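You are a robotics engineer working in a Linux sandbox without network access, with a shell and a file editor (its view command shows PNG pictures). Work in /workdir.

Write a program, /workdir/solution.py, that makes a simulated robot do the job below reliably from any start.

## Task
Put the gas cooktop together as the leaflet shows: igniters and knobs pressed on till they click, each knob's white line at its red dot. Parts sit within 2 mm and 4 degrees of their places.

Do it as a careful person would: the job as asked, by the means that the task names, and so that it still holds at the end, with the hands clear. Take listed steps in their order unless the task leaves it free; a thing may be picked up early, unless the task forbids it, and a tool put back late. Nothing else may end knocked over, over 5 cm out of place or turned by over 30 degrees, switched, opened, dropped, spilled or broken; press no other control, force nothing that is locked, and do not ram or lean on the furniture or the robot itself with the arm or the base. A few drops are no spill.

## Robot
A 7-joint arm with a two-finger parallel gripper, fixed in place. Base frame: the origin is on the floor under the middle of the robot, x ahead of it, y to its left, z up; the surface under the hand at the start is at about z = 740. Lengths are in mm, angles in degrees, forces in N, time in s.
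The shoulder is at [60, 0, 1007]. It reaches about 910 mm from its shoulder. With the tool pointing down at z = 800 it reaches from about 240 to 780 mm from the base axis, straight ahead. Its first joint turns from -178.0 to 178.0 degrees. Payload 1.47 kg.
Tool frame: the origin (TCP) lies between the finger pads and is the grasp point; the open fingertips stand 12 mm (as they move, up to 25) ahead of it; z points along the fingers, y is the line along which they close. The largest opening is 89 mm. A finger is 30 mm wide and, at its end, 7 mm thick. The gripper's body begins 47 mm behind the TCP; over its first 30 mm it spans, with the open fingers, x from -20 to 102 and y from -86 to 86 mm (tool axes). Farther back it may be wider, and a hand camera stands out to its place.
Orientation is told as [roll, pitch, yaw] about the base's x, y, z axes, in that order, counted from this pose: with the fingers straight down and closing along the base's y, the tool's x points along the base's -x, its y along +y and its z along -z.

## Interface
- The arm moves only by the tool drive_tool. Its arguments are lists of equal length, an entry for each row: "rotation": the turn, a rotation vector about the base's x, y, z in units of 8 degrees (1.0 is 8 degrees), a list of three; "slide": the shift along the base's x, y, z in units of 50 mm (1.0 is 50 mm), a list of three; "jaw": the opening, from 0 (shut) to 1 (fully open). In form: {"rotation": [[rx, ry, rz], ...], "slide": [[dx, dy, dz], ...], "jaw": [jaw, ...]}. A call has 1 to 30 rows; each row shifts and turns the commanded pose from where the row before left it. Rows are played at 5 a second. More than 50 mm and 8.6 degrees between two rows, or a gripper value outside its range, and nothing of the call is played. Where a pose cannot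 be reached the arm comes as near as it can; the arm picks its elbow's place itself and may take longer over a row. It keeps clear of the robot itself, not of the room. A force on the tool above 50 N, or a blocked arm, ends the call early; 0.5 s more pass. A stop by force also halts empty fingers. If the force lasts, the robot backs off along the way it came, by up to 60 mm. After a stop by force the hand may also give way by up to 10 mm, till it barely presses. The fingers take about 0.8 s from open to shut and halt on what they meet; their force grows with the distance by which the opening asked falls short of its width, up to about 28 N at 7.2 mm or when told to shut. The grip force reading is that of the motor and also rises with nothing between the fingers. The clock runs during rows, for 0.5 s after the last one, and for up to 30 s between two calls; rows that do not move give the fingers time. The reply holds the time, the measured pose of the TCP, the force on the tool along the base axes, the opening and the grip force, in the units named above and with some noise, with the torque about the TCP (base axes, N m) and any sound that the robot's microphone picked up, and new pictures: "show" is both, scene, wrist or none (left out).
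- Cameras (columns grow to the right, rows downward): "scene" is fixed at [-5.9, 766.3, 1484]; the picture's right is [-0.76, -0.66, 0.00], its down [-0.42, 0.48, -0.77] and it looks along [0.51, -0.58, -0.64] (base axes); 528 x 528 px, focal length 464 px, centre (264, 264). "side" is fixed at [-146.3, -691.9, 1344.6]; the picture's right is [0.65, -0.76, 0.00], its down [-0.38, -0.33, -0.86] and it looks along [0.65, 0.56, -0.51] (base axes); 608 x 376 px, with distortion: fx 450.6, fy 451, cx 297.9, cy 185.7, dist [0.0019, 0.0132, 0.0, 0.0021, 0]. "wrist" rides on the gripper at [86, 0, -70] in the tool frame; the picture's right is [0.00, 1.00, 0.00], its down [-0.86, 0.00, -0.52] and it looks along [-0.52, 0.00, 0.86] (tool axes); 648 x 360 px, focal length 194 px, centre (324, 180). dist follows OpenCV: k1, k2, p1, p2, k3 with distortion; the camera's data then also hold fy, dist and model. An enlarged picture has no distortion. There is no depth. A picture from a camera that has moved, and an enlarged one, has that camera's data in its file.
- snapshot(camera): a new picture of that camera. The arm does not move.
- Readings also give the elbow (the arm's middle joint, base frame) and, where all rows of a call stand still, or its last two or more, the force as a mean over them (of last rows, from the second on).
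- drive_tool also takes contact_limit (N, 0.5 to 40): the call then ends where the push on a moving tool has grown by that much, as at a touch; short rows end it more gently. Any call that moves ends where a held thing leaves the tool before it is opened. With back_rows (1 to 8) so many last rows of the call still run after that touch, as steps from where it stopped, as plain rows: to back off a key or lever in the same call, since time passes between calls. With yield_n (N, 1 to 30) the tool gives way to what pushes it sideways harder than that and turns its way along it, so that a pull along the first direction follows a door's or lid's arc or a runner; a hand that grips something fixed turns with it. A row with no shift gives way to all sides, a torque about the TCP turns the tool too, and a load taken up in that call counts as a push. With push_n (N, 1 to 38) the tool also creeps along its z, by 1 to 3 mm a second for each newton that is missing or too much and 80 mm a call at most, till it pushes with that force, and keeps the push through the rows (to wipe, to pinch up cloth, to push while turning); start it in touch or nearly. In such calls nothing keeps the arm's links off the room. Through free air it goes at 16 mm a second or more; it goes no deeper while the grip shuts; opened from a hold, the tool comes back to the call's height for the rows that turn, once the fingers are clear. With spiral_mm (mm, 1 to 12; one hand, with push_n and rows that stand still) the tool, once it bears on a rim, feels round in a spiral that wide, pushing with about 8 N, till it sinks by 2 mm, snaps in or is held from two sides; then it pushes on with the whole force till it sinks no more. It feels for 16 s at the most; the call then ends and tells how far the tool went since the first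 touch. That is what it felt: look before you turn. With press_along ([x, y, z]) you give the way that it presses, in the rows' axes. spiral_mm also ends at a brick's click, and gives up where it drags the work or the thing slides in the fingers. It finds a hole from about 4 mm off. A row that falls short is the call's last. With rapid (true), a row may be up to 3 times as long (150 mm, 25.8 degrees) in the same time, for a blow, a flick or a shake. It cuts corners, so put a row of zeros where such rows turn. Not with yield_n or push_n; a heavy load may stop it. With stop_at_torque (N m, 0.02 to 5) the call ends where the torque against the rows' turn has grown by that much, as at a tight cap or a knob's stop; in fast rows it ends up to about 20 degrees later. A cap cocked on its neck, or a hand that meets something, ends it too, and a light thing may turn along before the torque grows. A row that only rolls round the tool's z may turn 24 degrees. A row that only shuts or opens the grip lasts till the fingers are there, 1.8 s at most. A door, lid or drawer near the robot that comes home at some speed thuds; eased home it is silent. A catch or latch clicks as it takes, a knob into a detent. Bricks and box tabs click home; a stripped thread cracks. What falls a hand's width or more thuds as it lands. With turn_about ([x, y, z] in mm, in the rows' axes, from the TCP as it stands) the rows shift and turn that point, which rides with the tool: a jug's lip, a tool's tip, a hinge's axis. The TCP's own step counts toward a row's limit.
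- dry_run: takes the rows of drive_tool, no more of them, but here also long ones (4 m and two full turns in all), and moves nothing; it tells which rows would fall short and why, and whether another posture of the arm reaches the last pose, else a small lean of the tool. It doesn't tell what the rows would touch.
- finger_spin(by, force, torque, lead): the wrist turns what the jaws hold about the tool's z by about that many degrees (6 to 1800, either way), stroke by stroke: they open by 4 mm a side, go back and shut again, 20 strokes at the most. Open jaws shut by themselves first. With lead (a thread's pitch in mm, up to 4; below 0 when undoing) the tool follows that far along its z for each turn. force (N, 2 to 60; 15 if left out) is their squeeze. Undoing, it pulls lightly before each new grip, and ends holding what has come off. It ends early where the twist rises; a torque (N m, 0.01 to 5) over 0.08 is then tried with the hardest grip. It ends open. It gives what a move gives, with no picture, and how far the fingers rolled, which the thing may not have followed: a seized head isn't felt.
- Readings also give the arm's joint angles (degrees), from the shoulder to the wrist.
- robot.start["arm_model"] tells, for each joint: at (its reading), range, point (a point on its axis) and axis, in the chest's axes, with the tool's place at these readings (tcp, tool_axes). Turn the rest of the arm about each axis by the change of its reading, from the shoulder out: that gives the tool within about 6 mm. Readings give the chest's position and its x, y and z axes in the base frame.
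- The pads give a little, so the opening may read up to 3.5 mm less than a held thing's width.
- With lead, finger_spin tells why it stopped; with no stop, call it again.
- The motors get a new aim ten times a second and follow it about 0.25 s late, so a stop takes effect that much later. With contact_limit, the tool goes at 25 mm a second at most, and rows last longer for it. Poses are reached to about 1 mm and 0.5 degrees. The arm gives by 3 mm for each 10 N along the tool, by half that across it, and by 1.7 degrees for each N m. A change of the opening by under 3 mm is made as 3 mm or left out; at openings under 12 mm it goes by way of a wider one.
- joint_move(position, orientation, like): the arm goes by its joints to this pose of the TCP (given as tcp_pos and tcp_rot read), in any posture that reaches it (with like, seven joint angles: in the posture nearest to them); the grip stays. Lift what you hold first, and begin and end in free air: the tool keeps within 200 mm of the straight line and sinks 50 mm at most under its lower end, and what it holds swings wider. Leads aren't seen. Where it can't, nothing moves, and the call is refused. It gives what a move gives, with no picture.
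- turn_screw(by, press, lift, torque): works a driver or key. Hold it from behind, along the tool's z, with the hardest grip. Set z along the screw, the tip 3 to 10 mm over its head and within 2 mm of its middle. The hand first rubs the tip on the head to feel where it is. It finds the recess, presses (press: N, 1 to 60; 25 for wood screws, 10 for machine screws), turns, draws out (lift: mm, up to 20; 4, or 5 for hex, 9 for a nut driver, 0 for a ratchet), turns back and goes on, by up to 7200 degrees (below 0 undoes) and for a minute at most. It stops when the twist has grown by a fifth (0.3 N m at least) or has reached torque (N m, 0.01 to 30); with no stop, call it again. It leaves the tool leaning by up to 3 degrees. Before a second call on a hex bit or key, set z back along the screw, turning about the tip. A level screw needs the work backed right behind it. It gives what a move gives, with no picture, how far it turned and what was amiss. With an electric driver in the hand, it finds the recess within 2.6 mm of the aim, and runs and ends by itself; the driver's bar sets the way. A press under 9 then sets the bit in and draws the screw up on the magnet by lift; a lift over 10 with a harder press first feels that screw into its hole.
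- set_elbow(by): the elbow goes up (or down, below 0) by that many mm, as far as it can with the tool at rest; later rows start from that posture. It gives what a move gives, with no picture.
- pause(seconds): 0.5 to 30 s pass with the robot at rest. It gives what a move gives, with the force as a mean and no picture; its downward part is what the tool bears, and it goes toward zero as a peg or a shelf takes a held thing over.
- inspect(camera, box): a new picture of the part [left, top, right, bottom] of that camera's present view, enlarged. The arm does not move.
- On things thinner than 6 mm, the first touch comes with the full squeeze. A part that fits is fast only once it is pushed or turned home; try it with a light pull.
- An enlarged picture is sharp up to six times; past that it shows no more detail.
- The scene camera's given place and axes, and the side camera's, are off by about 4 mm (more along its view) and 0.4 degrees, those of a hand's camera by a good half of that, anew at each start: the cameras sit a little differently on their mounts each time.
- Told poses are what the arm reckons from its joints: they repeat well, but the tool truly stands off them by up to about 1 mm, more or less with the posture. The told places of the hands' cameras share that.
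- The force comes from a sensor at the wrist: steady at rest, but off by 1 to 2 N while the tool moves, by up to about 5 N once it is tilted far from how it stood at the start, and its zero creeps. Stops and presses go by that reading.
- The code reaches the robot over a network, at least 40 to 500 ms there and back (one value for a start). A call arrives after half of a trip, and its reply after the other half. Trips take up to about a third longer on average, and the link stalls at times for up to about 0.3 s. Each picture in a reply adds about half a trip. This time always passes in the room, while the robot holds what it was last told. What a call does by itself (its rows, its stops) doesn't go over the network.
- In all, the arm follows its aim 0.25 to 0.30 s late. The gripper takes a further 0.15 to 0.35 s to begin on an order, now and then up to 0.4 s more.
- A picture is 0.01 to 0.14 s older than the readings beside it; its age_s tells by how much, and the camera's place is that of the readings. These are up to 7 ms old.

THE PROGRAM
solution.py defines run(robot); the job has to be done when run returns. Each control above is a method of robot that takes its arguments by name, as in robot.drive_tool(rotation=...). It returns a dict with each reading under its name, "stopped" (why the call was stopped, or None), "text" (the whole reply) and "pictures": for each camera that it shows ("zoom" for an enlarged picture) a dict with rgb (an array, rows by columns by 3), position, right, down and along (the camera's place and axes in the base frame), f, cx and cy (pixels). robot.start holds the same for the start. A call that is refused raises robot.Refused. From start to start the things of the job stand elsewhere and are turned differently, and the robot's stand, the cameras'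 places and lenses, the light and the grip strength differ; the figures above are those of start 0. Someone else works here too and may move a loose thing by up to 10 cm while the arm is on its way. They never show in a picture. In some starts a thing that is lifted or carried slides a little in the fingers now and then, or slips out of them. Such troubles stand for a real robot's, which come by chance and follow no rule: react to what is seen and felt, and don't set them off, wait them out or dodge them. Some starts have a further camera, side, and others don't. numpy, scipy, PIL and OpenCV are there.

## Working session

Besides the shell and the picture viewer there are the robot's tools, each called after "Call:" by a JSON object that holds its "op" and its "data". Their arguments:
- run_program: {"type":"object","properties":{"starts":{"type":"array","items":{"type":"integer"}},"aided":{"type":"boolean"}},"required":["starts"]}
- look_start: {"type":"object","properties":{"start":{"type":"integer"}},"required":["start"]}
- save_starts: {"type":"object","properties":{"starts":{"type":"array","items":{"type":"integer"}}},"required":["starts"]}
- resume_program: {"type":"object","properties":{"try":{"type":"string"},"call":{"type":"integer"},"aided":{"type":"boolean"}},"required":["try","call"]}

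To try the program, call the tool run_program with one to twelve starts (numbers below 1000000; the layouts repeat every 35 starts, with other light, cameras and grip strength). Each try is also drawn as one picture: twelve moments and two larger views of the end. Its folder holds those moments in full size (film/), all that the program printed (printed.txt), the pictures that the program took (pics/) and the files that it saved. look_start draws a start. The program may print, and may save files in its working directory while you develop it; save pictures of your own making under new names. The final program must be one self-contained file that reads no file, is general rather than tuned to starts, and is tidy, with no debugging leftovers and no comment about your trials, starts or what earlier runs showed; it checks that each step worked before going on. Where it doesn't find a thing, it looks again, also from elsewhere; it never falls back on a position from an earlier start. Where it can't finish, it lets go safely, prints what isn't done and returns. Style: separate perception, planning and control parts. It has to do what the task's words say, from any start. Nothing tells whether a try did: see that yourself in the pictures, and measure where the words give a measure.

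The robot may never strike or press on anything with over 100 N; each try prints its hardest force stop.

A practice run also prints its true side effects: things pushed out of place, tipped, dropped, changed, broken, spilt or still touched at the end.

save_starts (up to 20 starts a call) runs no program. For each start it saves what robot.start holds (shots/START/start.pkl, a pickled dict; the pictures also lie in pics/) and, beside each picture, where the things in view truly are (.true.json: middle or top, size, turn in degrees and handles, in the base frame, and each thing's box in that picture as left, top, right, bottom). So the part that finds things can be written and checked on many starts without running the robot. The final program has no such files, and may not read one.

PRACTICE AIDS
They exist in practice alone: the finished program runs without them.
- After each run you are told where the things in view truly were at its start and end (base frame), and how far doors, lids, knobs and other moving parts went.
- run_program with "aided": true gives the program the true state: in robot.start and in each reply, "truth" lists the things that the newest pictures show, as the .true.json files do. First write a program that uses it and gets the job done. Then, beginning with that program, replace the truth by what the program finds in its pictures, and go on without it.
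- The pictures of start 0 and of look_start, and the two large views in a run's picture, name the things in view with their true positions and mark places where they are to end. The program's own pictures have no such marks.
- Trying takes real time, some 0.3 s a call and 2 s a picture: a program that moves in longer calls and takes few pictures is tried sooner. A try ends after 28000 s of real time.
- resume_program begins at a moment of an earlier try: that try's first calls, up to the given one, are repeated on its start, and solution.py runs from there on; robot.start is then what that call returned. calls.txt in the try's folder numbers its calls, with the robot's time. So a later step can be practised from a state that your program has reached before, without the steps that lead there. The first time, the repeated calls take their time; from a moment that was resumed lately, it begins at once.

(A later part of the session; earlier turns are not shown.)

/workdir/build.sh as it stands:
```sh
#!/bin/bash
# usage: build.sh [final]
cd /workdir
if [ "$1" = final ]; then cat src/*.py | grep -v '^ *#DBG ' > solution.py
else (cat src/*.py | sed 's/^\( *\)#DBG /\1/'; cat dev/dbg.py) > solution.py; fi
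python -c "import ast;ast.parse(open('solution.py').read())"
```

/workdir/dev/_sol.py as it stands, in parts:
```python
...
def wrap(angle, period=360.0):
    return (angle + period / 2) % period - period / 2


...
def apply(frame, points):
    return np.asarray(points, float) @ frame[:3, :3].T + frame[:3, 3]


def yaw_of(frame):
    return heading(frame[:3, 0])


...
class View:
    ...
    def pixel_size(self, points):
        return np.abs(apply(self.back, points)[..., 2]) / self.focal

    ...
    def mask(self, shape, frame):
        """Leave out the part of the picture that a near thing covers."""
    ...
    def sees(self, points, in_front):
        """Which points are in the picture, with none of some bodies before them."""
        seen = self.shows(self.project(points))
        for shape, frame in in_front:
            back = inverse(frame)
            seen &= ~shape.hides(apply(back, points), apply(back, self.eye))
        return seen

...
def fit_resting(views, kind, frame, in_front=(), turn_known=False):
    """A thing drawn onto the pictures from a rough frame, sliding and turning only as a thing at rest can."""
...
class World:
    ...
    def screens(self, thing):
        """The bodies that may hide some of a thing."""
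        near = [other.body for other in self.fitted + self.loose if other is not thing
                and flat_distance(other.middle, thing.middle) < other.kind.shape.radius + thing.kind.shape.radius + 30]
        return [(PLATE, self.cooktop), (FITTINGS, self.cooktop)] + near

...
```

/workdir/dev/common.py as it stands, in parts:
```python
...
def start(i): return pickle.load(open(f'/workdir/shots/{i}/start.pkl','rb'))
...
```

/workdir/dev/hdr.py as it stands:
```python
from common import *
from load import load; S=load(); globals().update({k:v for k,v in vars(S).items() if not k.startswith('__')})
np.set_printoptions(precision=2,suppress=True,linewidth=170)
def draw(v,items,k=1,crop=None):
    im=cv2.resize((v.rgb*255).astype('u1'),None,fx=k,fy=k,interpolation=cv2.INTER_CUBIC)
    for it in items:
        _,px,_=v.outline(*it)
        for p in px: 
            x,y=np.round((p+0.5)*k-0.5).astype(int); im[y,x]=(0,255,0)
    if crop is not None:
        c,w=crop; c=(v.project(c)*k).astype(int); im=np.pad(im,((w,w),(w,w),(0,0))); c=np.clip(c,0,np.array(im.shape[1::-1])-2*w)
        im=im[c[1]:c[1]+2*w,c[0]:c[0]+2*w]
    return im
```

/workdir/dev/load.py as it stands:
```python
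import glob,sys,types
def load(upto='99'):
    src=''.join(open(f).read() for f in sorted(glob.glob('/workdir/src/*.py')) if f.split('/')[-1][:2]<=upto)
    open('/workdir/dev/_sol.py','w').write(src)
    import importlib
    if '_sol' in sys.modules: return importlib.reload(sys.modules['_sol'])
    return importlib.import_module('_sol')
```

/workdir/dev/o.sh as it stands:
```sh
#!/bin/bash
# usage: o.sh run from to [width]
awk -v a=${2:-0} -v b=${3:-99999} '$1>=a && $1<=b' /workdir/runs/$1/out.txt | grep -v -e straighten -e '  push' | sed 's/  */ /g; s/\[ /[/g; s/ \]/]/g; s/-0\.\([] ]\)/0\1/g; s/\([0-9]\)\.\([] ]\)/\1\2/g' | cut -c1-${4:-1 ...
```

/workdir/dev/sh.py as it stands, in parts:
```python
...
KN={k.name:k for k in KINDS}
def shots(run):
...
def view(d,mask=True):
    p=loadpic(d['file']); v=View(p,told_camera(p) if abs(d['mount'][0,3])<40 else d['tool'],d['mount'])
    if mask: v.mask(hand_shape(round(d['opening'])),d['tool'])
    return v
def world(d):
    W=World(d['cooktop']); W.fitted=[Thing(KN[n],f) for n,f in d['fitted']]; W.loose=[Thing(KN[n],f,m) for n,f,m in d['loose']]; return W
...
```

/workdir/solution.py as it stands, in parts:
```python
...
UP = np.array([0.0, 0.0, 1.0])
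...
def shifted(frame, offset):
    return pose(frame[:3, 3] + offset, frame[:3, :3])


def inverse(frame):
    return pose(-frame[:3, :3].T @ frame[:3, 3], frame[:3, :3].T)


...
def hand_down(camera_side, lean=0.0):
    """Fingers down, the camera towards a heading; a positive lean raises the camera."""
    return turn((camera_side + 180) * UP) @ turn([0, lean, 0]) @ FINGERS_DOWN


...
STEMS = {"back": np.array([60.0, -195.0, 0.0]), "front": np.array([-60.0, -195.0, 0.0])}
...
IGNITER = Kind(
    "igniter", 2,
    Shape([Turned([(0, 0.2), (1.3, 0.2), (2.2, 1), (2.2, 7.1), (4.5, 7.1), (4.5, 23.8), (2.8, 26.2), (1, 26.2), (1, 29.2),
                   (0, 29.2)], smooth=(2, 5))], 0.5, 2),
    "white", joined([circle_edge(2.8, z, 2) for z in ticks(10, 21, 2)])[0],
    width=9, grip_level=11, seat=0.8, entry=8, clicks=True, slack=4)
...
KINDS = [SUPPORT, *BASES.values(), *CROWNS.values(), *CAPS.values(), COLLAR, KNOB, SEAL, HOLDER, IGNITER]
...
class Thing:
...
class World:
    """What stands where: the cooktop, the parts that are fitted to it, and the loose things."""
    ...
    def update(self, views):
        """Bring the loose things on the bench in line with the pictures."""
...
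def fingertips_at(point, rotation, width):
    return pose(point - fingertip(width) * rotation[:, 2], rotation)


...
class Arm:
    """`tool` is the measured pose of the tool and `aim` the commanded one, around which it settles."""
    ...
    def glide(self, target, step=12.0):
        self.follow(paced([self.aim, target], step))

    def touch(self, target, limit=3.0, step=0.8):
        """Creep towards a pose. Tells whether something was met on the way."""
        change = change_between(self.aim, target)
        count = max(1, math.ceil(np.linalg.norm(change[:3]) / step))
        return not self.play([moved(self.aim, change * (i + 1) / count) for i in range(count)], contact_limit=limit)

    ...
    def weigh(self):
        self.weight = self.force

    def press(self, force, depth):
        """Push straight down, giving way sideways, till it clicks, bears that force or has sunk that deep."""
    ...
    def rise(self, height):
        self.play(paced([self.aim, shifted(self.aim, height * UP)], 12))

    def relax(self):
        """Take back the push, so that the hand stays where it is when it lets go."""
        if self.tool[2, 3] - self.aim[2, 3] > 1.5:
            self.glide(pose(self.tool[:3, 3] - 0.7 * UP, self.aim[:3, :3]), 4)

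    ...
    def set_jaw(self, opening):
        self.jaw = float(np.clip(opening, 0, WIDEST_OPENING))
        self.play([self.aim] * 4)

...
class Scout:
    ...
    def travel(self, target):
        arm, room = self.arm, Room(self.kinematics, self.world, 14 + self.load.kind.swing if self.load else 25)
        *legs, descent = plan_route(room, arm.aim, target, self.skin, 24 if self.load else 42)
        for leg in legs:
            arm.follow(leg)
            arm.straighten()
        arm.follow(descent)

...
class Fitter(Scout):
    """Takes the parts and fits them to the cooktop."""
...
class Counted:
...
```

```bash
cd /workdir/dev; cat sh.py; ls; ./o.sh 032_start33 440 580 150; echo; ./o.sh 032_start34 440 580 150
```

```text
from hdr import *
import os,sys
KN={k.name:k for k in KINDS}
def shots(run):
    path=f'/workdir/runs/{run}'
    L=pickle.load(open(path+'/shots.pkl','rb'))
    fs=[f for f in sorted(glob.glob(path+'/pics/*.png')) if not os.path.basename(f).startswith('000')]
    fs=fs[len(fs)-len(L):] if len(fs)>=len(L) else fs
    out={}
    for f,d in zip(fs,L):
        d['file']=f; out[d['call']]=d
    return out
def view(d,mask=True):
    p=loadpic(d['file']); v=View(p,told_camera(p) if abs(d['mount'][0,3])<40 else d['tool'],d['mount'])
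    if mask: v.mask(hand_shape(round(d['opening'])),d['tool'])
    return v
def world(d):
    W=World(d['cooktop']); W.fitted=[Thing(KN[n],f) for n,f in d['fitted']]; W.loose=[Thing(KN[n],f,m) for n,f,m in d['loose']]; return W
def overlay(d,after=None,k=1):
    v=view(d,False); items=[]; e=after or d
    if e['cooktop'] is not None:
        items=[b for b in world(e).bodies() if b[0] is not LEAFLET]
    if e['load']: items.append((KN[e['load'][0]].shape,d['tool']@e['load'][1]))
    im=draw(v,items,k); cv2.putText(im,f"{d['call']} {d['tag']}",(4,14),0,0.45,(255,255,0),1); return im
if __name__=='__main__':
    S_=shots(sys.argv[1])
    if len(sys.argv)==2:
        print(' | '.join(f"{c} {d['tag']}" for c,d in S_.items()))
    else:
        cs=list(S_); ims=[]
        for a in sys.argv[2:]:
            raw=a.endswith('r'); nxt=a.endswith('n'); c=int(a.rstrip('rn')); d=S_[c]
            ims.append((view(d).rgb*255).astype('u1') if raw else overlay(d,S_[cs[cs.index(c)+1]] if nxt else None))
        sheet(ims,2,'/tmp/a.png')
_sol.py
c1.py
chk.py
common.py
d1.pkl
d1.py
d2.py
d3.py
d4.py
d5.py
data.py
dbg.py
e1.py
e2.py
e3.py
e4.py
e5.py
ed.py
ev.py
g1.py
g2.py
g3.py
g4.py
g5.py
g6.py
g7.py
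g8.py
g9.py
h1.py
h2.py
h3.py
hdr.py
i1.py
i2.py
kin.py
l1.py
l2.py
lib0.py
load.py
m1.py
mount0.pkl
o.sh
o1.py
p1.py
p2.py
r1.py
sh.py
sup.py
t.py
t1.py
t2.py
t3.py
t4.py
t5.py
t6.py
x1.py
x2.py
x3.py
x4.py
x5.py
445 held 0.89 [0.1 0.1 0.1 0 0 0] 0.88 [0.3 0.1 -0.5 0 0.4 0]
446 cooktop 0.91 595 [0.1 0.4 0 0]
448 put True [-0.2 0.1 0.6]
454 extra {'heard': 'snap'}
454 pressed -1.1 [-7 2 34] snap
459 check 0.92 [-0.1 0 0.1]
462 take pan support [159 -386 -13] m 0.90 cost 0.2 open 18 w 6 at [-49 0 65] lean 10 roll 9 -22
465 again 0.8 [0.2 0.5 0.1]
468 down False [-0.3 0.7 -0.8]
469 shut 6.0 28.1
471 extra {'heard': 'pop'}
474 held 0.34 [-4 -0.7 -0.8 0 0 0.8] 0.49 [31.5 -0.2 -31 -0.1 -40.8 -0.1]
474 SETBACK pan support it has slid too far in the fingers
474 still held 6.0 27.7
475 held 0.49 [-0.2 -1.1 0 0.1 0 -0.1] 0.81 [-6.9 0.3 -6.3 0 6.2 -0.1]
482 landed [-0.1 0.5 7.8]
484 flat [-0.1 -0.1 1.2] [1.2 0.6 -0.1]
490 parked 0.77 [-4.2 -2.4 -1.5]
493 take pan support [-61 402 -13] m 0.90 cost 0.0 open 18 w 6 at [-46 0 66] lean 0 roll -16 -22
496 again 0.0 [0.3 -2.6 -0.3]
496 SETBACK pan support it no longer shows where it lay
503 cooktop 0.9 942 [0.8 0 -0.2 -0.1]
503 stray [([-72.0, 456.0, -15.0], 0, 0.9, True), ([-72.0, 456.0, -15.0], 0, 0.9, True), ([-63.0, 402.0, -12.0], 1, 0.0, True)]
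503 lead pan support [-63 402 -39] 320 (array([-72.5, 455.8, -13.3]), 0, 0.87)
503 take pan support [-72 456 -13] m 0.87 cost 0.0 open 18 w 6 at [-46 0 66] lean 0 roll -19 -22
506 again 0.81 [0.9 0.6 0.1]
509 down False [0.4 0 0.4]
510 shut 6.0 27.7
514 held 0.65 [-1.4 0.1 -0.5 0 0 0.3] 0.85 [1 0 -2.3 0 0.2 0.1]
518 held 0.84 [0.2 -0.3 0.1 0 0 -0.1] 0.84 [-0.2 -0.1 0.5 0 -0.1 0]
519 cooktop 0.91 819 [-0.2 0 0.1 0.1]
521 put True [0 0.2 -3.1]
525 check 0.76 [1.6 0.3 -0.1]
528 take pan support [160 379 -13] m 0.90 cost 1.7 open 18 w 6 at [-51 0 63] lean 18 roll 46 96
531 again 0.83 [0 -0.4 -0.1]
534 down False [-0.6 0.2 -0.3]
535 shut 6.0 27.7
540 held 0.64 [-0.6 1.6 0 0 0 0] 0.88 [0 0.2 -2.3 0 -0.2 0.1]
544 held 0.88 [0.1 0.1 0 0 0 0] 0.88 [0.1 0.2 0.3 0 -0.1 0]
545 cooktop 0.9 670 [-0.4 0.2 0.2 0.1]
547 put True [-0.2 0.9 -3.1]
551 check 0.74 [0.1 0.3 -0.3]
555 cooktop 0.74 726 [0.4 -0.3 0.1 0]
555 check 0.88 [-0.8 0.8 0]
555 check 0.72 [1.6 -0.7 -0.2]
558 cooktop 0.7 811 [-0.4 0.1 -0.4 0]
558 check 0.92 [-1.8 0.7 0]
558 check 0.76 [0.1 0.6 0.1]
561 cooktop 0.71 796 [0 0 -0.1 0]
561 check 0.93 [-1.9 0.7 0]
561 check 0.77 [0 0.6 0.1]
564 check 0.91 [-0.2 0 -5.7]
568 down False [0 -0.3 0.1]
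569 shut 12.0 27.2
575 check 0.9 [-0.2 0 -0.7]
578 check 0.89 [-0.2 0.5 -0.4]
579 END cpu 87

441 put True [0.3 -0.3 1.2]
447 extra {'heard': 'snap'}
447 pressed -0.4 [-7 3 33] snap
452 check 0.91 [0.3 0 0.1]
456 take pan support [123 393 -13] m 0.89 cost 0.2 open 18 w 6 at [-49 0 65] lean 10 roll 31 -17
461 again 0.81 [-0.2 0.1 0]
464 down False [0.8 0.2 0]
465 shut 6.0 27.4
466 extra {'heard': 'thud'}
466 STOP stopped in row 14: the held thing left the tool; the commanded pose is now the measured one
466 SETBACK pan support it slipped out of the fingers
466 fell at [118 382 74] snapthud
472 cooktop 0.94 414 [1.6 -0.2 0.4 0]
472 stray [([119.0, 387.0, -16.0], 0, 0.89, True), ([119.0, 387.0, -16.0], 0, 0.89, True), ([117.0, 382.0, 9.0], 2, 0.0, False)]
472 lead pan support [117 382 -40] 320 (array([118.7, 387.2, -13.6]), 0, 0.87)
472 take pan support [119 387 -14] m 0.87 cost 0.1 open 18 w 6 at [-46 0 66] lean 0 roll 32 -17
475 again 0.84 [-0.1 0 0]
478 down False [-0.2 0.1 0.4]
479 shut 6.0 27.9
483 held 0.79 [-0.8 0.2 -0.3 0 0 -0.1] 0.82 [-0.1 0.1 -1.8 0 0.4 -0.1]
487 held 0.82 [-0.1 -0.2 0 0 0 -0.1] 0.84 [0.4 -0.2 -1.2 0 0.4 -0.1]
488 cooktop 0.91 744 [-0.7 0.1 -0.3 -0.1]
491 put True [0.1 -0.4 -1]
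495 check 0.79 [-0.5 -0.6 0.2]
500 take pan support [155 -370 -13] m 0.87 cost 0.2 open 18 w 6 at [-49 0 65] lean 10 roll 30 6
503 again 0.82 [0 0.1 0.1]
506 down False [-0.7 0 0]
507 shut 6.0 27.7
512 held 0.72 [-1.2 0.6 -0.2 0 0 -0.2] 0.85 [-0.2 0.1 -2 0 0 0]
516 held 0.85 [0.1 -0.2 0 0 0 0] 0.86 [-0.1 -0.2 0.3 0 0 0]
517 cooktop 0.81 1019 [-0.3 0 0.1 0.1]
520 put True [-0.1 -0.1 -2.8]
524 check 0.77 [0 -0.2 0.1]
528 cooktop 0.72 729 [0.3 0.3 0.5 0]
528 check 0.87 [1.1 -0.4 0]
528 check 0.67 [0.4 -1.3 -0.2]
531 cooktop 0.71 780 [-0.5 0 -0.1 0]
531 check 0.92 [0.2 -0.4 0]
531 check 0.75 [1 -0.4 0]
534 check 0.89 [-0.3 -0.6 1.6]
537 check 0.91 [-0.5 0.1 -0.5]
538 END cpu 78
```

```bash
cd /workdir/dev; cat hdr.py; cat > b1.py <<'EOF'
from sh import *
for run in sys.argv[1:]:
    S_=shots(run); out={n:[] for n in ('large burner base','small burner base')}
    for c,d in S_.items():
        if not d['fitted']: continue
        W=world(d)
        for t in W.fitted:
            if t.kind.name not in out: continue
            v=view(d)
            if d['load']: v.mask(KN[d['load'][0]].shape, d['tool']@d['load'][1])
            scr=W.screens(t)
            marks=apply(t.frame,np.concatenate(t.kind.mark))
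            if v.sees(marks,scr).mean()<0.5 or v.pixel_size(t.middle)>1.0: continue
            try:
                seen=fit_resting([v],t.kind,t.frame,scr,turn_known=True)
            except Exception as e: continue
            out[t.kind.name].append(f"{c}:{d['tag'][:9]}:{wrap(yaw_of(seen.frame)-yaw_of(t.frame)):.1f}({seen.match:.2f},{v.pixel_size(t.middle):.2f})")
    print(run)
    for n in out: print(' ',n,' '.join(out[n]))
EOF
export OMP_NUM_THREADS=1 OPENBLAS_NUM_THREADS=1; python b1.py 032_start33 032_start34
```

```text
from common import *
from load import load; S=load(); globals().update({k:v for k,v in vars(S).items() if not k.startswith('__')})
np.set_printoptions(precision=2,suppress=True,linewidth=170)
def draw(v,items,k=1,crop=None):
    im=cv2.resize((v.rgb*255).astype('u1'),None,fx=k,fy=k,interpolation=cv2.INTER_CUBIC)
    for it in items:
        _,px,_=v.outline(*it)
        for p in px: 
            x,y=np.round((p+0.5)*k-0.5).astype(int); im[y,x]=(0,255,0)
    if crop is not None:
        c,w=crop; c=(v.project(c)*k).astype(int); im=np.pad(im,((w,w),(w,w),(0,0))); c=np.clip(c,0,np.array(im.shape[1::-1])-2*w)
        im=im[c[1]:c[1]+2*w,c[0]:c[0]+2*w]
    return im
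032_start33
  large burner base 168:zoom_on<f:-0.4(0.85,0.41) 184:sight_coo:-0.8(0.87,0.99) 208:sight_coo:-0.3(0.79,0.76) 214:zoom_on<f:-0.7(0.90,0.31) 234:sight_coo:-1.4(0.90,0.76) 259:sight_coo:-0.6(0.69,0.77) 265:zoom_on<f:0.5(0.88,0.31) 282:sight_coo:-1.1(0.90,0.79) 493:view_from:4.2(0.84,0.94) 500:view_from:1.4(0.84,0.89) 503:view_from:4.2(0.88,0.89) 518:zoom_on<s:-1.0(0.60,0.76) 519:sight_coo:-1.7(0.60,0.77) 525:zoom_on<f:3.6(0.58,0.83) 555:view_from:-1.3(0.56,0.63) 558:view_from:-1.8(0.80,0.63) 561:view_from:-1.9(0.80,0.64)
  small burner base 191:zoom_on<f:-0.7(0.79,0.37) 208:sight_coo:-0.8(0.80,0.93) 234:sight_coo:-0.6(0.81,0.76) 241:zoom_on<f:-0.4(0.90,0.27) 259:sight_coo:-1.1(0.72,0.93) 282:sight_coo:-0.4(0.76,0.78) 329:sight_coo:-0.8(0.85,0.74) 376:sight_coo:-1.3(0.86,0.72) 406:sight_coo:-1.1(0.86,0.97) 446:sight_coo:-1.7(0.78,0.64) 518:zoom_on<s:1.6(0.77,0.76) 519:sight_coo:1.6(0.74,0.76) 525:zoom_on<f:2.0(0.81,0.83) 544:zoom_on<s:1.4(0.85,0.84) 545:sight_coo:1.3(0.80,0.84) 551:zoom_on<f:1.1(0.83,0.85) 555:view_from:2.1(0.86,0.67) 558:view_from:0.9(0.88,0.63) 561:view_from:1.0(0.88,0.63)
032_start34
  large burner base 175:zoom_on<f:-0.5(0.84,0.41) 193:zoom_on<s:-0.0(0.84,0.66) 218:sight_coo:-0.3(0.78,0.77) 224:zoom_on<f:-0.8(0.88,0.30) 240:sight_coo:-0.9(0.84,0.87) 263:sight_coo:4.6(0.73,0.79) 269:zoom_on<f:3.5(0.87,0.31) 289:sight_coo:3.4(0.82,0.88) 487:zoom_on<s:-2.4(0.52,0.75) 488:sight_coo:-1.4(0.53,0.75) 495:zoom_on<f:3.8(0.60,0.82) 516:zoom_on<s:3.1(0.75,0.81) 517:sight_coo:3.2(0.72,0.82) 524:zoom_on<f:2.9(0.76,0.84) 528:view_from:3.6(0.76,0.64) 531:view_from:-1.2(0.78,0.64)
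  small burner base 201:zoom_on<f:-0.6(0.70,0.37) 218:sight_coo:-0.5(0.76,0.94) 240:sight_coo:0.1(0.81,0.78) 246:zoom_on<f:-0.2(0.82,0.27) 263:sight_coo:-0.6(0.75,0.96) 289:sight_coo:0.4(0.73,0.79) 331:sight_coo:-0.2(0.75,0.73) 375:sight_coo:-0.3(0.69,0.73) 405:sight_coo:-1.1(0.85,0.97) 439:sight_coo:-0.9(0.79,0.65) 487:zoom_on<s:0.1(0.75,0.75) 488:sight_coo:0.3(0.77,0.75) 495:zoom_on<f:0.6(0.79,0.82) 516:zoom_on<s:0.1(0.76,0.81) 517:sight_coo:-0.1(0.75,0.81) 524:zoom_on<f:-0.1(0.76,0.84) 528:view_from:0.8(0.87,0.66) 531:view_from:-0.2(0.92,0.63)
```

```bash
cd /workdir/dev; ./o.sh 032_start34 195 292 150; grep -h "extra" ../runs/032_start33/out.txt | cut -c1-60 | tr '\n' ';'; head -5 ../runs/032_start33/calls.txt | cut -c1-200; python sh.py 032_start34 224r 269r 528r 531r
```

```text
197 put True [0.5 -0.2 -0.3]
201 check 0.7 [1 -0.2 -0.6]
206 take large burner crown [-49 511 -31] m 0.90 cost 0.0 open 74 w 62 at [0 0 28] lean 0 roll 3 5
209 again 0.83 [-0.1 -0.9 0]
212 down False [0.2 0.2 0.6]
213 shut 61.5 27.2
217 held 0.79 [0.1 0.1 0.1 0 0 0] 0.80 [0.6 0.1 -0.4 0 0 0]
218 cooktop 0.86 1362 [0.3 -0.5 0 0]
220 put True [0.9 -0.1 -0.9]
224 check 0.86 [1.1 0 0]
228 take small burner crown [7 -334 -31] m 0.83 cost 0.0 open 62 w 50 at [0 0 30] lean 0 roll 4 -4
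231 again 0.83 [-0.7 0.2 0]
234 down False [0 -0.3 0.6]
235 shut 49.5 27.9
239 held 0.80 [0.2 0.1 0.2 0 0 0] 0.82 [1 0 -0.5 0 -0.8 0]
240 cooktop 0.88 1248 [-0.3 0.3 0.2 0]
242 put True [0.4 -0.4 -0.9]
246 check 0.87 [1.3 -0.3 0]
251 take large burner cap [-214 419 -32] m 0.97 cost 0.0 open 74 w 62 at [0 0 27] lean 0 roll -4 5
254 again 0.92 [0.1 0.3 0]
257 down False [0.2 -0.3 0.4]
258 shut 61.5 27.7
262 held 0.81 [0.1 0.2 0.1 0 0 0] 0.80 [0.3 0.2 -0.2 0 -0.2 0]
263 cooktop 0.87 1351 [0.5 -0.1 -0.2 0]
265 put True [0.3 0.3 -0.5]
269 check 0.81 [0.7 0.1 0]
275 take small burner cap [-118 -389 -32] m 0.88 cost 0.0 open 62 w 50 at [0 0 29] lean 0 roll -5 -4
280 again 0.89 [0.1 0.2 0]
283 down False [-0.1 0.4 1.1]
284 shut 49.2 27.7
288 held 0.81 [0 0.1 0 0 0 0] 0.80 [0.4 0.1 -0.4 0 -0.2 0]
289 cooktop 0.88 1255 [-0.4 0.2 0.2 0]
291 put True [-0.2 -0.5 -0.5]
 95     extra {'heard': 'snap'};140     extra {'heard': 'snap'};419     extra {'heard': 'snap'};454     extra {'heard': 'snap'};471     extra {'heard': 'pop'};1 3.7 s joint_move
2 5.0 s pause
3 5.2 s inspect
4 7.9 s joint_move
5 9.2 s pause
```

View /tmp/a.png

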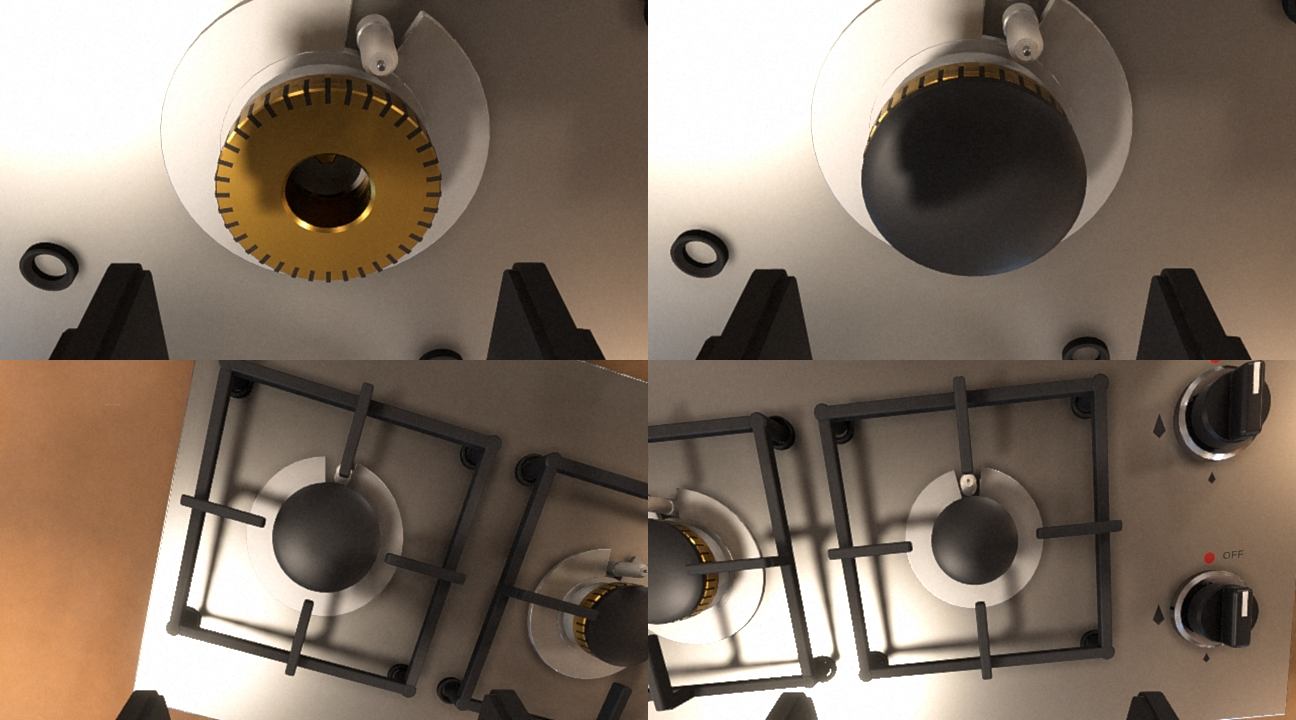

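```bash
cd /workdir/dev; grep -l "pop" ../runs/*/out.txt; grep -h "pop" ../runs/*/out.txt | cut -c1-100; python sh.py 032_start33 | tr '|' '\n' | tail -32 | tr '\n' '|'; sed -n 466,476p ../runs/032_start33/calls.txt; python sh.py 032_start33 459r 474r 555r 558r 564r 578r
```

```text
../runs/013_start0/out.txt
../runs/026_start27/out.txt
../runs/032_start33/out.txt
328     extra {'heard': 'pop'}
370     extra {'heard': 'pop'}
471     extra {'heard': 'pop'}
 429 view_from_above<revisit | 434 zoom_on<approach | 445 zoom_on<sight_load | 446 sight_cooktop<poise | 459 zoom_on<fit_part | 462 view_from_above<revisit | 465 zoom_on<approach | 474 zoom_on<sight_load | 475 zoom_on<sight_load | 486 set_down<park | 490 zoom_on<park | 493 view_from_above<revisit | 496 zoom_on<approach | 500 view_from_above<search | 503 view_from_above<search | 506 zoom_on<approach | 514 zoom_on<sight_load | 518 zoom_on<sight_load | 519 sight_cooktop<poise | 525 zoom_on<fit_part | 528 view_from_above<revisit | 531 zoom_on<approach | 540 zoom_on<sight_load | 544 zoom_on<sight_load | 545 sight_cooktop<poise | 551 zoom_on<fit_part | 555 view_from_above<review_burner | 558 view_from_above<review_burner | 561 view_from_above<review_burner | 564 view_from_above<review_knob | 575 view_from_above<review_knob | 578 view_from_above<review_knob|466 919.5 s drive_tool
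467 921.8 s drive_tool
468 924.0 s drive_tool
469 930.3 s drive_tool
470 934.2 s drive_tool
471 935.6 s drive_tool
472 936.9 s pause
473 937.1 s inspect
474 939.2 s inspect
475 946.9 s drive_tool
476 948.4 s joint_move
```

View /tmp/a.png

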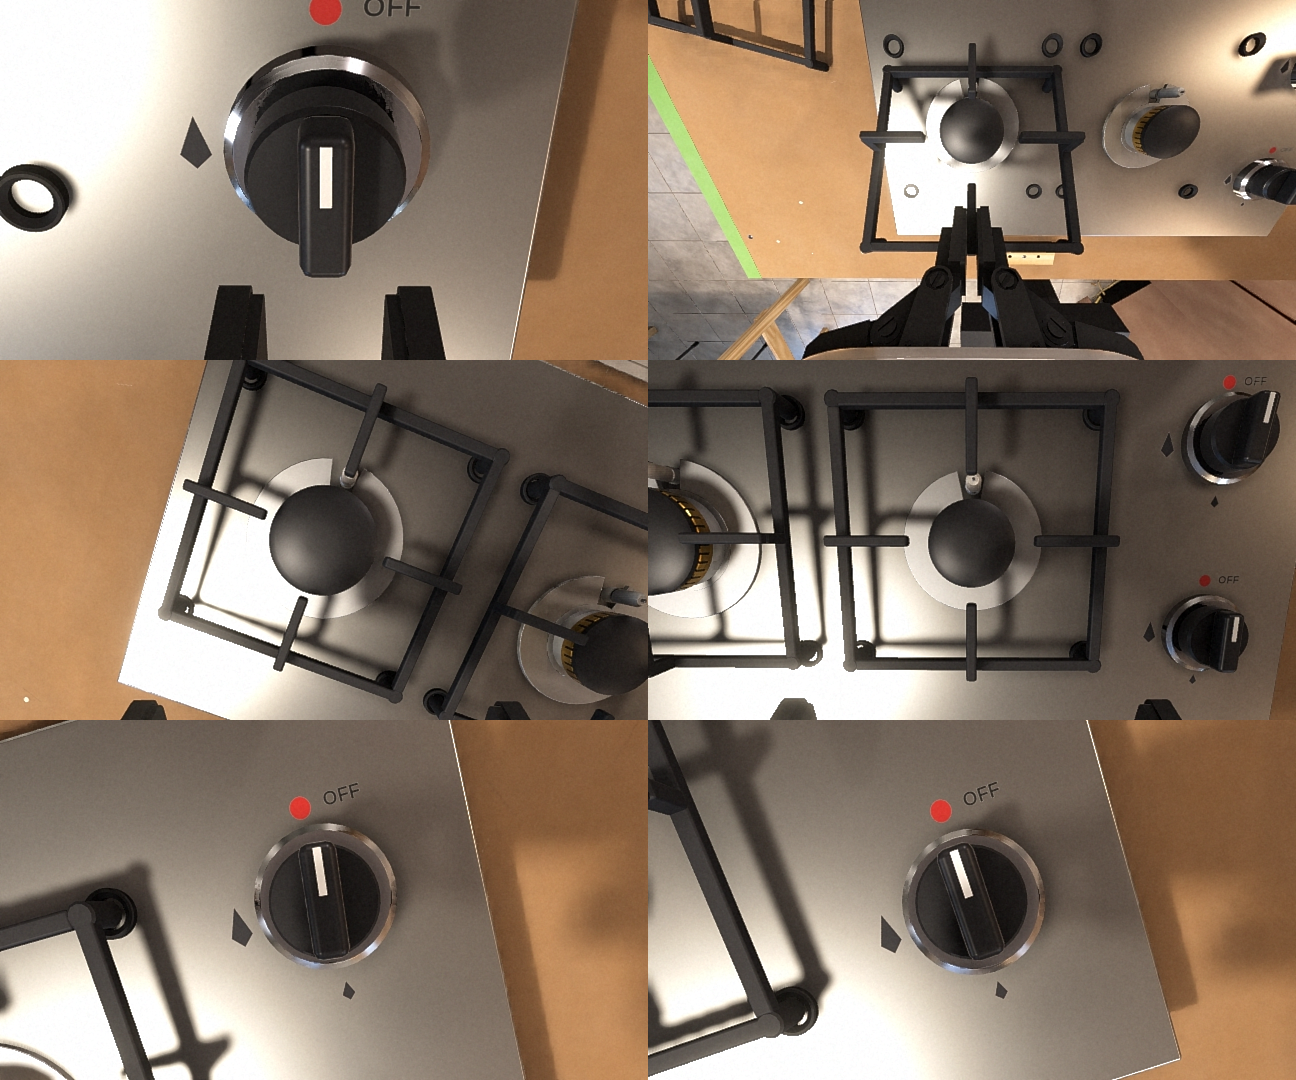

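```bash
cd /workdir/dev; ./o.sh 013_start0 300 345 170; echo; ./o.sh 026_start27 350 385 170
```

```text
313 SURVEY [('pan support', 0.89), ('pan support', 0.86), ('large burner crown', 0.91), ('knob collar', 0.86), ('burner knob', 0.92), ('knob collar', 0.77), ('burner knob
320 take large burner crown [496.8 435.2 748.7] m 0.92 cost 0.0 open 74.4 w 62.4 grip [0 0 27.2] lean 0 roll -5 0
323 again 0.8 [-0.7 -0.4 0]
326 down False [0.4 0.3 1.6] [-0.4 -0.3 0]
327 shut 60.0 27.7 [-0.2 -0.4 0.1]
328 extra {'heard': 'pop'}
329 cooktop 0.78 1515 [0.45 0.19 0.33 0.02]
330 held 0.77 [0.8 0.8 0 0 0 0] 0.78 [0.1 0.9 0.9 0 0 0] 0.78 [-0.5 0.9 1.3 0 1.1 0]
331 SHORT [-0.4 0.2 -6.8 0.2 0.1 0] [26.6 22.3 -6.5 108.7 3.1 49 -1.7] [-4.9 -0.6 7.7]
331 SETBACK large burner crown the arm did not get where it was sent
333 SHORT [0.1 -0.3 6 0 0 0] [26.6 18.2 -6.6 105.8 2.3 55.9 -1.1] [-0.2 -0.4 -0.3]

355 cooktop 0.93 4186 [-0.3 -1.1 -0.2 -0.1]
355 stray [([4.0, 147.0, 5.0], 4, 0.83, False), ([63.0, -0.0, 7.0], 1, 0.17, True), ([-0.0, 152.0, 7.0], 3, 0.0, False)]
355 stray [([20.0, -62.0, -4.0], 53, 0.47, False), ([24.0, -58.0, -2.0], 53, 0.46, False), ([21.0, -55.0, 7.0], 58, 0.34, False)]
355 lead large burner cap [60 0 0] 380 None
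361 cooktop 0.8 1995 [0.4 0.5 0.4 0.1]
361 stray [([3.0, -19.0, 7.0], 0, 0.57, True), ([-2.0, 149.0, 7.0], 2, 0.56, False), ([-0.0, 147.0, 6.0], 0, 0.42, False)]
361 stray [([-0.0, 149.0, 14.0], 16, 0.66, False), ([-0.0, 149.0, 16.0], 19, 0.66, False), ([7.0, 147.0, 34.0], 18, 0.59, True)]
361 lead large burner cap [40 199 0] 250 (array([5 , 144.5, 7]), 0, 0.57)
361 take large burner cap [5 145 7] m 0.57 cost 1.2 open 74 w 62 at [-4 0 27] lean 0 roll -70 0
365 again 0.52 [3.2 -2.3 0]
368 down False [-0.2 -0.1 1]
369 shut 61.2 27.9
370 extra {'heard': 'pop'}
374 held 0.17 [0.6 -1.6 0.5 0 0 0] 0.45 [-1.8 -0.3 -4.1 0 -21.6 0.1]
374 SETBACK large burner cap it has slid too far in the fingers
375 still held 61.2 28.1
377 held 0.13 [-0.1 0.1 -0.1 0 0 0] 0.30 [5.8 -0.3 12 0 -17.6 0.1]
377 SETBACK large burner cap it does not show in the fingers
377 still held 61.2 27.5
378 held 0.14 [-0.1 0.1 -0.1 0 0 0] 0.29 [6.1 -0.5 12.1 0 -17.9 0.1]
385 landed [0 0.3 -2]
```

```bash
cd /workdir/dev; cat x5.py; echo ------; cat x4.py; tail -3 ../runs/032_start33/calls.txt; cat ed.py
```

```text
def run(robot):
    S = pickle.load(open('/workdir/runs/026_start27/shots.pkl', 'rb')); d = [s for s in S if s['call'] == 256][0]
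    st = dict(pickle.load(open('/workdir/shots/27/start.pkl', 'rb'))); st.update({k: v for k, v in robot.start.items() if k != 'pictures'})
    c = Counted(robot); c.start = st
    arm = Arm(c); arm.mount = d['mount']
    KN = {k.name: k for k in KINDS}
    W = World(d['cooktop']); W.fitted = [Thing(KN[n], f) for n, f in d['fitted']]; W.loose = [Thing(KN[n], f, m) for n, f, m in d['loose']]
    del STEPS[8:]
    f = Fitter(arm, W)
    assemble(f); f.stand_clear()
------


def run(robot):
    S = pickle.load(open('/workdir/runs/020_start9/shots.pkl', 'rb')); d = [s for s in S if s['call'] == 508][0]
    print(sorted(robot.start))
    st = dict(pickle.load(open('/workdir/shots/9/start.pkl', 'rb'))); st.update(robot.start)
    c = Counted(robot); c.start = st
    arm = Arm(c); arm.mount = d['mount']; arm.jaw = 0
    KN = {k.name: k for k in KINDS}
    W = World(d['cooktop']); W.fitted = [Thing(KN[n], f) for n, f in d['fitted']]; W.loose = [Thing(KN[n], f, m) for n, f, m in d['loose']]
    w = Fitter(arm, W); w.load = Thing(SUPPORT, d['load'][1])
    note = arm.note
    def noted(r):
        note(r); print('tool', np.round(arm.tool[:3, 3], 1), 'aim', np.round(arm.aim[:3, 3], 1), arm.force, arm.joints, r['stopped'])
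    arm.note = noted
    goal = inverse(W.cooktop) @ arm.tool @ w.load.frame; goal = upright(BURNERS['small'], round(yaw_of(goal) / 90) * 90)
    try: w.lower(goal)
    except Setback as e: print(e)
    print('aim', arm.aim[:3, 3]); arm.rest(1.5); arm.look()
576 1158.7 s pause
577 1159.0 s inspect
578 1161.6 s drive_tool
def edit(p, *pairs):
    p='/workdir/src/'+p
    s=open(p).read()
    for a,b in pairs:
        assert s.count(a)==1,(p,s.count(a),a)
        s=s.replace(a,b)
    open(p,'w').write(s)
```

```bash
cd /workdir; ls shots | tr '\n' ' '; cat > dev/xr.py <<'EOF'


def resumed(robot, runname, call, start):
    S = pickle.load(open(f'/workdir/runs/{runname}/shots.pkl', 'rb')); d = [s for s in S if s['call'] == call][0]
    st = dict(pickle.load(open(f'/workdir/shots/{start}/start.pkl', 'rb'))); st.update({k: v for k, v in robot.start.items() if k != 'pictures'})
    c = Counted(robot); c.start = st
    arm = Arm(c); arm.mount = d['mount']
    KN = {k.name: k for k in KINDS}
    W = World(d['cooktop']); W.fitted = [Thing(KN[n], f) for n, f in d['fitted']]; W.loose = [Thing(KN[n], f, m) for n, f, m in d['loose']]
    f = Fitter(arm, W)
    if d['load']: f.load = Thing(KN[d['load'][0]], d['load'][1]); arm.jaw = 0
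    return f, arm, W
def truths(robot, *names):
    r = robot.snapshot(camera='scene')
    r2 = robot.snapshot(camera='wrist')
    print([{k: v for k, v in t.items() if k not in ('box', 'size')} for t in r.get('truth', []) + r2.get('truth', []) if any(n in t['name'] for n in names)])
EOF
cat > dev/x6.py <<'EOF'


def run(robot):
    f, arm, W = resumed(robot, '032_start33', 578, 33)
    yaw = yaw_of(W.cooktop)
    for at in STEMS.values():
        arm.jaw = 0
        top = fingertips_at(apply(W.cooktop, at + [0, 0, 36.3]), hand_down(yaw), 2)
        f.travel(shifted(top, 20 * UP)); arm.set_jaw(0)
        truths(robot, 'burner knob')
        arm.glide(shifted(top, 5 * UP)); arm.weigh(); arm.sounds = ''
        print('touch', arm.touch(shifted(top, -5 * UP)), arm.tool[2, 3] - top[2, 3])
        arm.press(47, 6); print('pressed', arm.tool[2, 3] - top[2, 3], arm.push, arm.sounds)
        arm.relax(); print('relaxed', arm.tool[2, 3] - top[2, 3], arm.push)
        arm.rise(40)
        truths(robot, 'burner knob')
    for ig in [t for t in W.fitted if t.kind is IGNITER]:
        tool = fingertips_at(apply(W.cooktop, apply(inverse(W.cooktop), ig.frame[:3, 3]) + [13, 0, 12]), hand_down(yaw), 9)
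        arm.jaw = 16
        f.travel(shifted(tool, 55 * UP)); truths(robot, 'igniter', 'base')
        arm.glide(shifted(tool, 42 * UP)); arm.weigh(); arm.sounds = ''
        print('down', arm.touch(tool), arm.tool[2, 3] - tool[2, 3])
        arm.set_jaw(0); print('shut', arm.opening)
        arm.press(25, 4); print('pressed', arm.tool[2, 3] - tool[2, 3], arm.push, arm.sounds)
        arm.relax(); arm.set_jaw(16); arm.rise(55); truths(robot, 'igniter', 'base')
EOF
./build.sh; cat dev/xr.py dev/x6.py >> solution.py; cat shots/33/pics/000_scene.true.json | head -c 600
```

```text
0 1 10 11 12 13 14 15 16 17 18 19 2 20 21 22 23 24 25 26 27 28 29 3 30 31 32 33 34 4 5 6 7 8 9 {"time_s": 0.0, "things": [{"name": "large burner base", "centre": [493.0, 424.0, 749.0], "size": [100.0, 100.0, 18.0], "yaw": -100.0, "tilt": 0, "foot_top_z": [740.0, 758.0], "box": [164, 328, 217, 372]}, {"name": "large burner crown", "centre": [473.0, 537.0, 749.0], "size": [60.0, 60.0, 17.0], "yaw": -155.0, "tilt": 0, "foot_top_z": [740.0, 757.0], "box": [128, 372, 165, 406]}, {"name": "large burner cap", "centre": [372.0, 505.0, 747.0], "size": [62.0, 62.0, 14.0], "yaw": 29.0, "tilt": 0, "foot_top_z": [740.0, 754.0], "box": [178, 399, 214, 433]}, {"name": "pan support", "centre": [729.0, 
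```

Call:
{"op": "resume_program", "data": {"try": "032_start33", "call": 578, "aided": true}}

```text
start 33: the program ran to its end; ended at 1270 s after 78 calls; force stops 0; side effects: none; picture: runs/033_start33/film.png
truly, at the start (base frame, mm): large burner base middle [493.0, 424.0, 749.0], turned -100.0 degrees; large burner crown middle [473.0, 537.0, 749.0], turned -155.0 degrees; large burner cap middle [372.0, 505.0, 747.0], turned 29.0 degrees; pan support middle [729.0, 421.0, 766.0], turned -15.0 degrees; knob seal middle [395.0, 10.0, 744.0], turned 79.0 degrees; knob collar middle [365.0, -69.0, 745.0], turned -99.0 degrees; small burner base middle [525.0, -312.0, 749.0], turned -78.0 degrees; small burner crown middle [516.0, -451.0, 749.0], turned -70.0 degrees; small burner cap middle [372.0, -323.0, 747.0], turned 34.0 degrees; pan support middle [729.0, -343.0, 766.0], turned 71.0 degrees; knob seal middle [342.0, -4.0, 744.0], turned 51.0 degrees; knob collar middle [349.0, -222.0, 745.0], turned 39.0 degrees; igniter middle [395.0, 157.0, 744.0], turned 125.0 degrees; burner knob middle [384.0, 310.0, 753.0], turned 53.0 degrees; igniter middle [403.0, 64.0, 744.0], turned -92.0 degrees; burner knob middle [369.0, 233.0, 753.0], turned 59.0 degrees
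truly, at the end (base frame, mm): large burner base middle [571.0, 192.0, 788.0], turned -91.0 degrees; large burner crown middle [570.0, 192.0, 799.0], turned 175.0 degrees; large burner cap middle [571.0, 192.0, 809.0], turned -10.0 degrees; pan support middle [571.0, -16.0, 805.0], turned -1.0 degrees; knob seal middle [510.0, -153.0, 783.0], turned 62.0 degrees; knob collar middle [631.0, -154.0, 784.0], turned -109.0 degrees; small burner base middle [571.0, 2.0, 788.0], turned -90.0 degrees; small burner crown middle [570.0, 1.0, 799.0], turned -30.0 degrees; small burner cap middle [570.0, 0.0, 809.0], turned 84.0 degrees; pan support middle [676.0, -352.0, 766.0], turned 71.0 degrees; knob seal middle [630.0, -154.0, 783.0], turned 25.0 degrees; knob collar middle [510.0, -154.0, 784.0], turned 59.0 degrees; igniter middle [604.0, 2.0, 795.0], turned 23.0 degrees; burner knob middle [630.0, -153.0, 802.0], turned -90.0 degrees; igniter middle [610.0, 192.0, 795.0], turned 32.0 degrees; burner knob middle [510.0, -153.0, 802.0], turned -90.0 degrees
0], 'yaw': 23.0, 'tilt': 0, 'foot_top_z': [780.0, 809.0]}, {'name': 'igniter', 'centre': [610.0, 192.0, 795.0], 'yaw': 32.0, 'tilt': 0, 'foot_top_z': [780.0, 809.0]}, {'name': 'large burner base', 'centre': [571.0, 192.0, 788.0], 'yaw': -91.0, 'tilt': 0, 'foot_top_z': [779.0, 797.0]}, {'name': 'small burner base', 'centre': [571.0, 2.0, 788.0], 'yaw': -90.0, 'tilt': 0, 'foot_top_z': [779.0, 797.0]}, {'name': 'igniter', 'centre': [604.0, 2.0, 795.0], 'yaw': 23.0, 'tilt': 0, 'foot_top_z': [780.0, 809.0]}, {'name': 'igniter', 'centre': [610.0, 192.0, 795.0], 'yaw': 32.0, 'tilt': 0, 'foot_top_z': [780.0, 809.0]}]
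[{'name': 'large burner base', 'centre': [571.0, 192.0, 788.0], 'yaw': -91.0, 'tilt': 0, 'foot_top_z': [779.0, 797.0]}, {'name': 'small burner base', 'centre': [571.0, 2.0, 788.0], 'yaw': -90.0, 'tilt': 0, 'foot_top_z': [779.0, 797.0]}, {'name': 'igniter', 'centre': [604.0, 2.0, 795.0], 'yaw': 23.0, 'tilt': 0, 'foot_top_z': [780.0, 809.0]}, {'name': 'igniter', 'centre': [610.0, 192.0, 795.0], 'yaw': 32.0, 'tilt': 0, 'foot_top_z': [780.0, 809.0]}, {'name': 'large burner base', 'centre': [571.0, 192.0, 788.0], 'yaw': -91.0, 'tilt': 0, 'foot_top_z': [779.0, 797.0]}, {'name': 'small burner base', 'centre': [571.0, 2.0, 788.0], 'yaw': -90.0, 'tilt': 0, 'foot_top_z': [779.0, 797.0]}, {'name': 'igniter', 'centre': [604.0, 2.0, 795.0], 'yaw': 23.0, 'tilt': 0, 'foot_top_z': [780.0, 809.0]}, {'name': 'igniter', 'centre': [610.0, 192.0, 795.0], 'yaw': 32.0, 'tilt': 0, 'foot_top_z': [780.0, 809.0]}]
down True 39.27254445966673
shut 0.0
pressed 32.37254445966664 [-0.3 -0.3 -0.1] 
[{'name': 'large burner base', 'centre': [571.0, 192.0, 788.0], 'yaw': -91.0, 'tilt': 0, 'foot_top_z': [779.0, 797.0]}, {'name': 'small burner base', 'centre': [571.0, 2.0, 788.0], 'yaw': -90.0, 'tilt': 0, 'foot_top_z': [779.0, 797.0]}, {'name': 'igniter', 'centre': [604.0, 2.0, 795.0], 'yaw': 23.0, 'tilt': 0, 'foot_top_z': [780.0, 809.0]}, {'name': 'igniter', 'centre': [610.0, 192.0, 795.0], 'yaw': 32.0, 'tilt': 0, 'foot_top_z': [780.0, 809.0]}, {'name': 'large burner base', 'centre': [571.0, 192.0, 788.0], 'yaw': -91.0, 'tilt': 0, 'foot_top_z': [779.0, 797.0]}, {'name': 'small burner base', 'centre': [571.0, 2.0, 788.0], 'yaw': -90.0, 'tilt': 0, 'foot_top_z': [779.0, 797.0]}, {'name': 'igniter', 'centre': [604.0, 2.0, 795.0], 'yaw': 23.0, 'tilt': 0, 'foot_top_z': [780.0, 809.0]}, {'name': 'igniter', 'centre':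 [610.0, 192.0, 795.0], 'yaw': 32.0, 'tilt': 0, 'foot_top_z': [780.0, 809.0]}]
```

```bash
cd /workdir; cut -c1-250 runs/033_start33/printed.txt; cat runs/033_start33/out.txt | head -50 | cut -c1-120
```

```text
[{'name': 'burner knob', 'centre': [630.0, -153.0, 802.0], 'yaw': -90.0, 'tilt': 0, 'foot_top_z': [788.0, 815.0]}, {'name': 'burner knob', 'centre': [510.0, -153.0, 802.0], 'yaw': -90.0, 'tilt': 0, 'foot_top_z': [788.0, 815.0]}, {'name': 'burner knob
touch True -0.1334174488699773
pressed -0.1334174488699773 [-3.   1.1 47.2] 
relaxed -0.1334174488699773 [ 0.9 -0.5  2.7]
[{'name': 'burner knob', 'centre': [630.0, -153.0, 802.0], 'yaw': -90.0, 'tilt': 0, 'foot_top_z': [788.0, 815.0]}, {'name': 'burner knob', 'centre': [510.0, -153.0, 802.0], 'yaw': -90.0, 'tilt': 0, 'foot_top_z': [788.0, 815.0]}, {'name': 'burner knob
[{'name': 'burner knob', 'centre': [630.0, -153.0, 802.0], 'yaw': -90.0, 'tilt': 0, 'foot_top_z': [788.0, 815.0]}, {'name': 'burner knob', 'centre': [510.0, -153.0, 802.0], 'yaw': -90.0, 'tilt': 0, 'foot_top_z': [788.0, 815.0]}, {'name': 'burner knob
touch True -0.03341744886995457
pressed -0.1334174488699773 [-3.   1.3 47.4] 
relaxed -0.03341744886995457 [-0.3 -0.4  3.3]
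[{'name': 'burner knob', 'centre': [630.0, -153.0, 802.0], 'yaw': -90.0, 'tilt': 0, 'foot_top_z': [788.0, 815.0]}, {'name': 'burner knob', 'centre': [510.0, -153.0, 802.0], 'yaw': -90.0, 'tilt': 0, 'foot_top_z': [788.0, 815.0]}, {'name': 'burner knob
[{'name': 'large burner base', 'centre': [571.0, 192.0, 788.0], 'yaw': -91.0, 'tilt': 0, 'foot_top_z': [779.0, 797.0]}, {'name': 'small burner base', 'centre': [571.0, 2.0, 788.0], 'yaw': -90.0, 'tilt': 0, 'foot_top_z': [779.0, 797.0]}, {'name': 'ign
down False -0.727455540333267
shut 8.7
pressed -2.127455540333358 [-1.7 -1.2 24.2] 
[{'name': 'large burner base', 'centre': [571.0, 192.0, 788.0], 'yaw': -91.0, 'tilt': 0, 'foot_top_z': [779.0, 797.0]}, {'name': 'small burner base', 'centre': [571.0, 2.0, 788.0], 'yaw': -90.0, 'tilt': 0, 'foot_top_z': [779.0, 797.0]}, {'name': 'ign
[{'name': 'large burner base', 'centre': [571.0, 192.0, 788.0], 'yaw': -91.0, 'tilt': 0, 'foot_top_z': [779.0, 797.0]}, {'name': 'small burner base', 'centre': [571.0, 2.0, 788.0], 'yaw': -90.0, 'tilt': 0, 'foot_top_z': [779.0, 797.0]}, {'name': 'ign
down True 39.27254445966673
shut 0.0
pressed 32.37254445966664 [-0.3 -0.3 -0.1] 
[{'name': 'large burner base', 'centre': [571.0, 192.0, 788.0], 'yaw': -91.0, 'tilt': 0, 'foot_top_z': [779.0, 797.0]}, {'name': 'small burner base', 'centre': [571.0, 2.0, 788.0], 'yaw': -90.0, 'tilt': 0, 'foot_top_z': [779.0, 797.0]}, {'name': 'ign
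  5    push [ 629.7 -152.9  839.3] -3.4 [-2.9  1.   6.3] 
  6    push [ 629.8 -153.   839.3] -6.9 [-5.7  1.9 11.4] 
  7    push [ 629.7 -152.9  839.3] -10.4 [-3.4  1.4 15.5] 
  8    push [ 629.7 -152.9  839.3] -13.9 [-4.1  1.1 19.8] 
  9    push [ 629.6 -152.9  839.3] -17.4 [-4.4  1.8 24.9] 
 10    push [ 629.6 -152.9  839.3] -20.9 [-5.2  1.6 29. ] 
 11    push [ 629.5 -152.9  839.3] -24.4 [-5.7  2.3 34. ] 
 12    push [ 629.5 -152.8  839.3] -27.9 [-7.2  2.3 39.6] 
 13    push [ 629.4 -152.8  839.3] -30.5 [-3.8  1.2 41.1] 
 14    push [ 629.4 -152.8  839.3] -32.6 [-4.1  2.2 43.8] 
 15    push [ 629.2 -152.7  839.4] -33.8 [-2.1  0.8 45.5] 
 16    push [ 629.2 -152.7  839.4] -34.8 [-3.   1.1 47.2] 
 24    push [ 510.6 -153.   839.5] -3.5 [-3.6  1.4  8. ] 
 25    push [ 510.5 -153.   839.5] -7.0 [-3.6  2.1 12.8] 
 26    push [ 510.5 -152.9  839.4] -10.4 [-5.6  2.2 19.8] 
 27    push [ 510.5 -152.9  839.4] -13.9 [-6.8  2.1 24.8] 
 28    push [ 510.4 -152.8  839.4] -17.4 [-5.3  1.8 30.1] 
 29    push [ 510.4 -152.7  839.4] -20.9 [-5.5  2.4 34.9] 
 30    push [ 510.4 -152.7  839.4] -24.4 [-7.1  2.5 41.5] 
 31    push [ 510.3 -152.7  839.4] -26.3 [-4.5  1.7 43.6] 
 32    push [ 510.3 -152.6  839.4] -27.5 [-4.1  1.1 44.7] 
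 33    push [ 510.2 -152.6  839.5] -28.6 [-2.3  1.2 45.5] 
 34    push [ 510.2 -152.6  839.4] -29.5 [-3.   1.3 47.4] 
 43    push [622.7 191.5 814.4] -1.5 [-2.4 -1.5  4.9] 
 44    push [622.7 191.5 814.4] -5.0 [-4.  -1.5 10.5] 
 45    push [622.6 191.5 814.5] -8.6 [-3.5 -1.8 14.2] 
 46    push [622.7 191.5 814.4] -12.0 [-6.7 -3.  20.6] 
 47    push [622.6 191.4 814.5] -13.6 [-3.8 -1.  20.3] 
 48    push [622.5 191.4 814.5] -15.3 [-2.9 -1.  22.3] 
 49    push [622.5 191.4 814.4] -16.2 [-3.5 -1.2 23.6] 
 50    push [622.4 191.4 814.3] -17.1 [-1.7 -1.2 24.2] 
 59    push [616.7   1.6 852.3] -0.1 [-0.3 -0.2 -0.1] 
 60    push [616.6   1.5 848.8] -0.1 [-0.3 -0.3 -0.1] 
```

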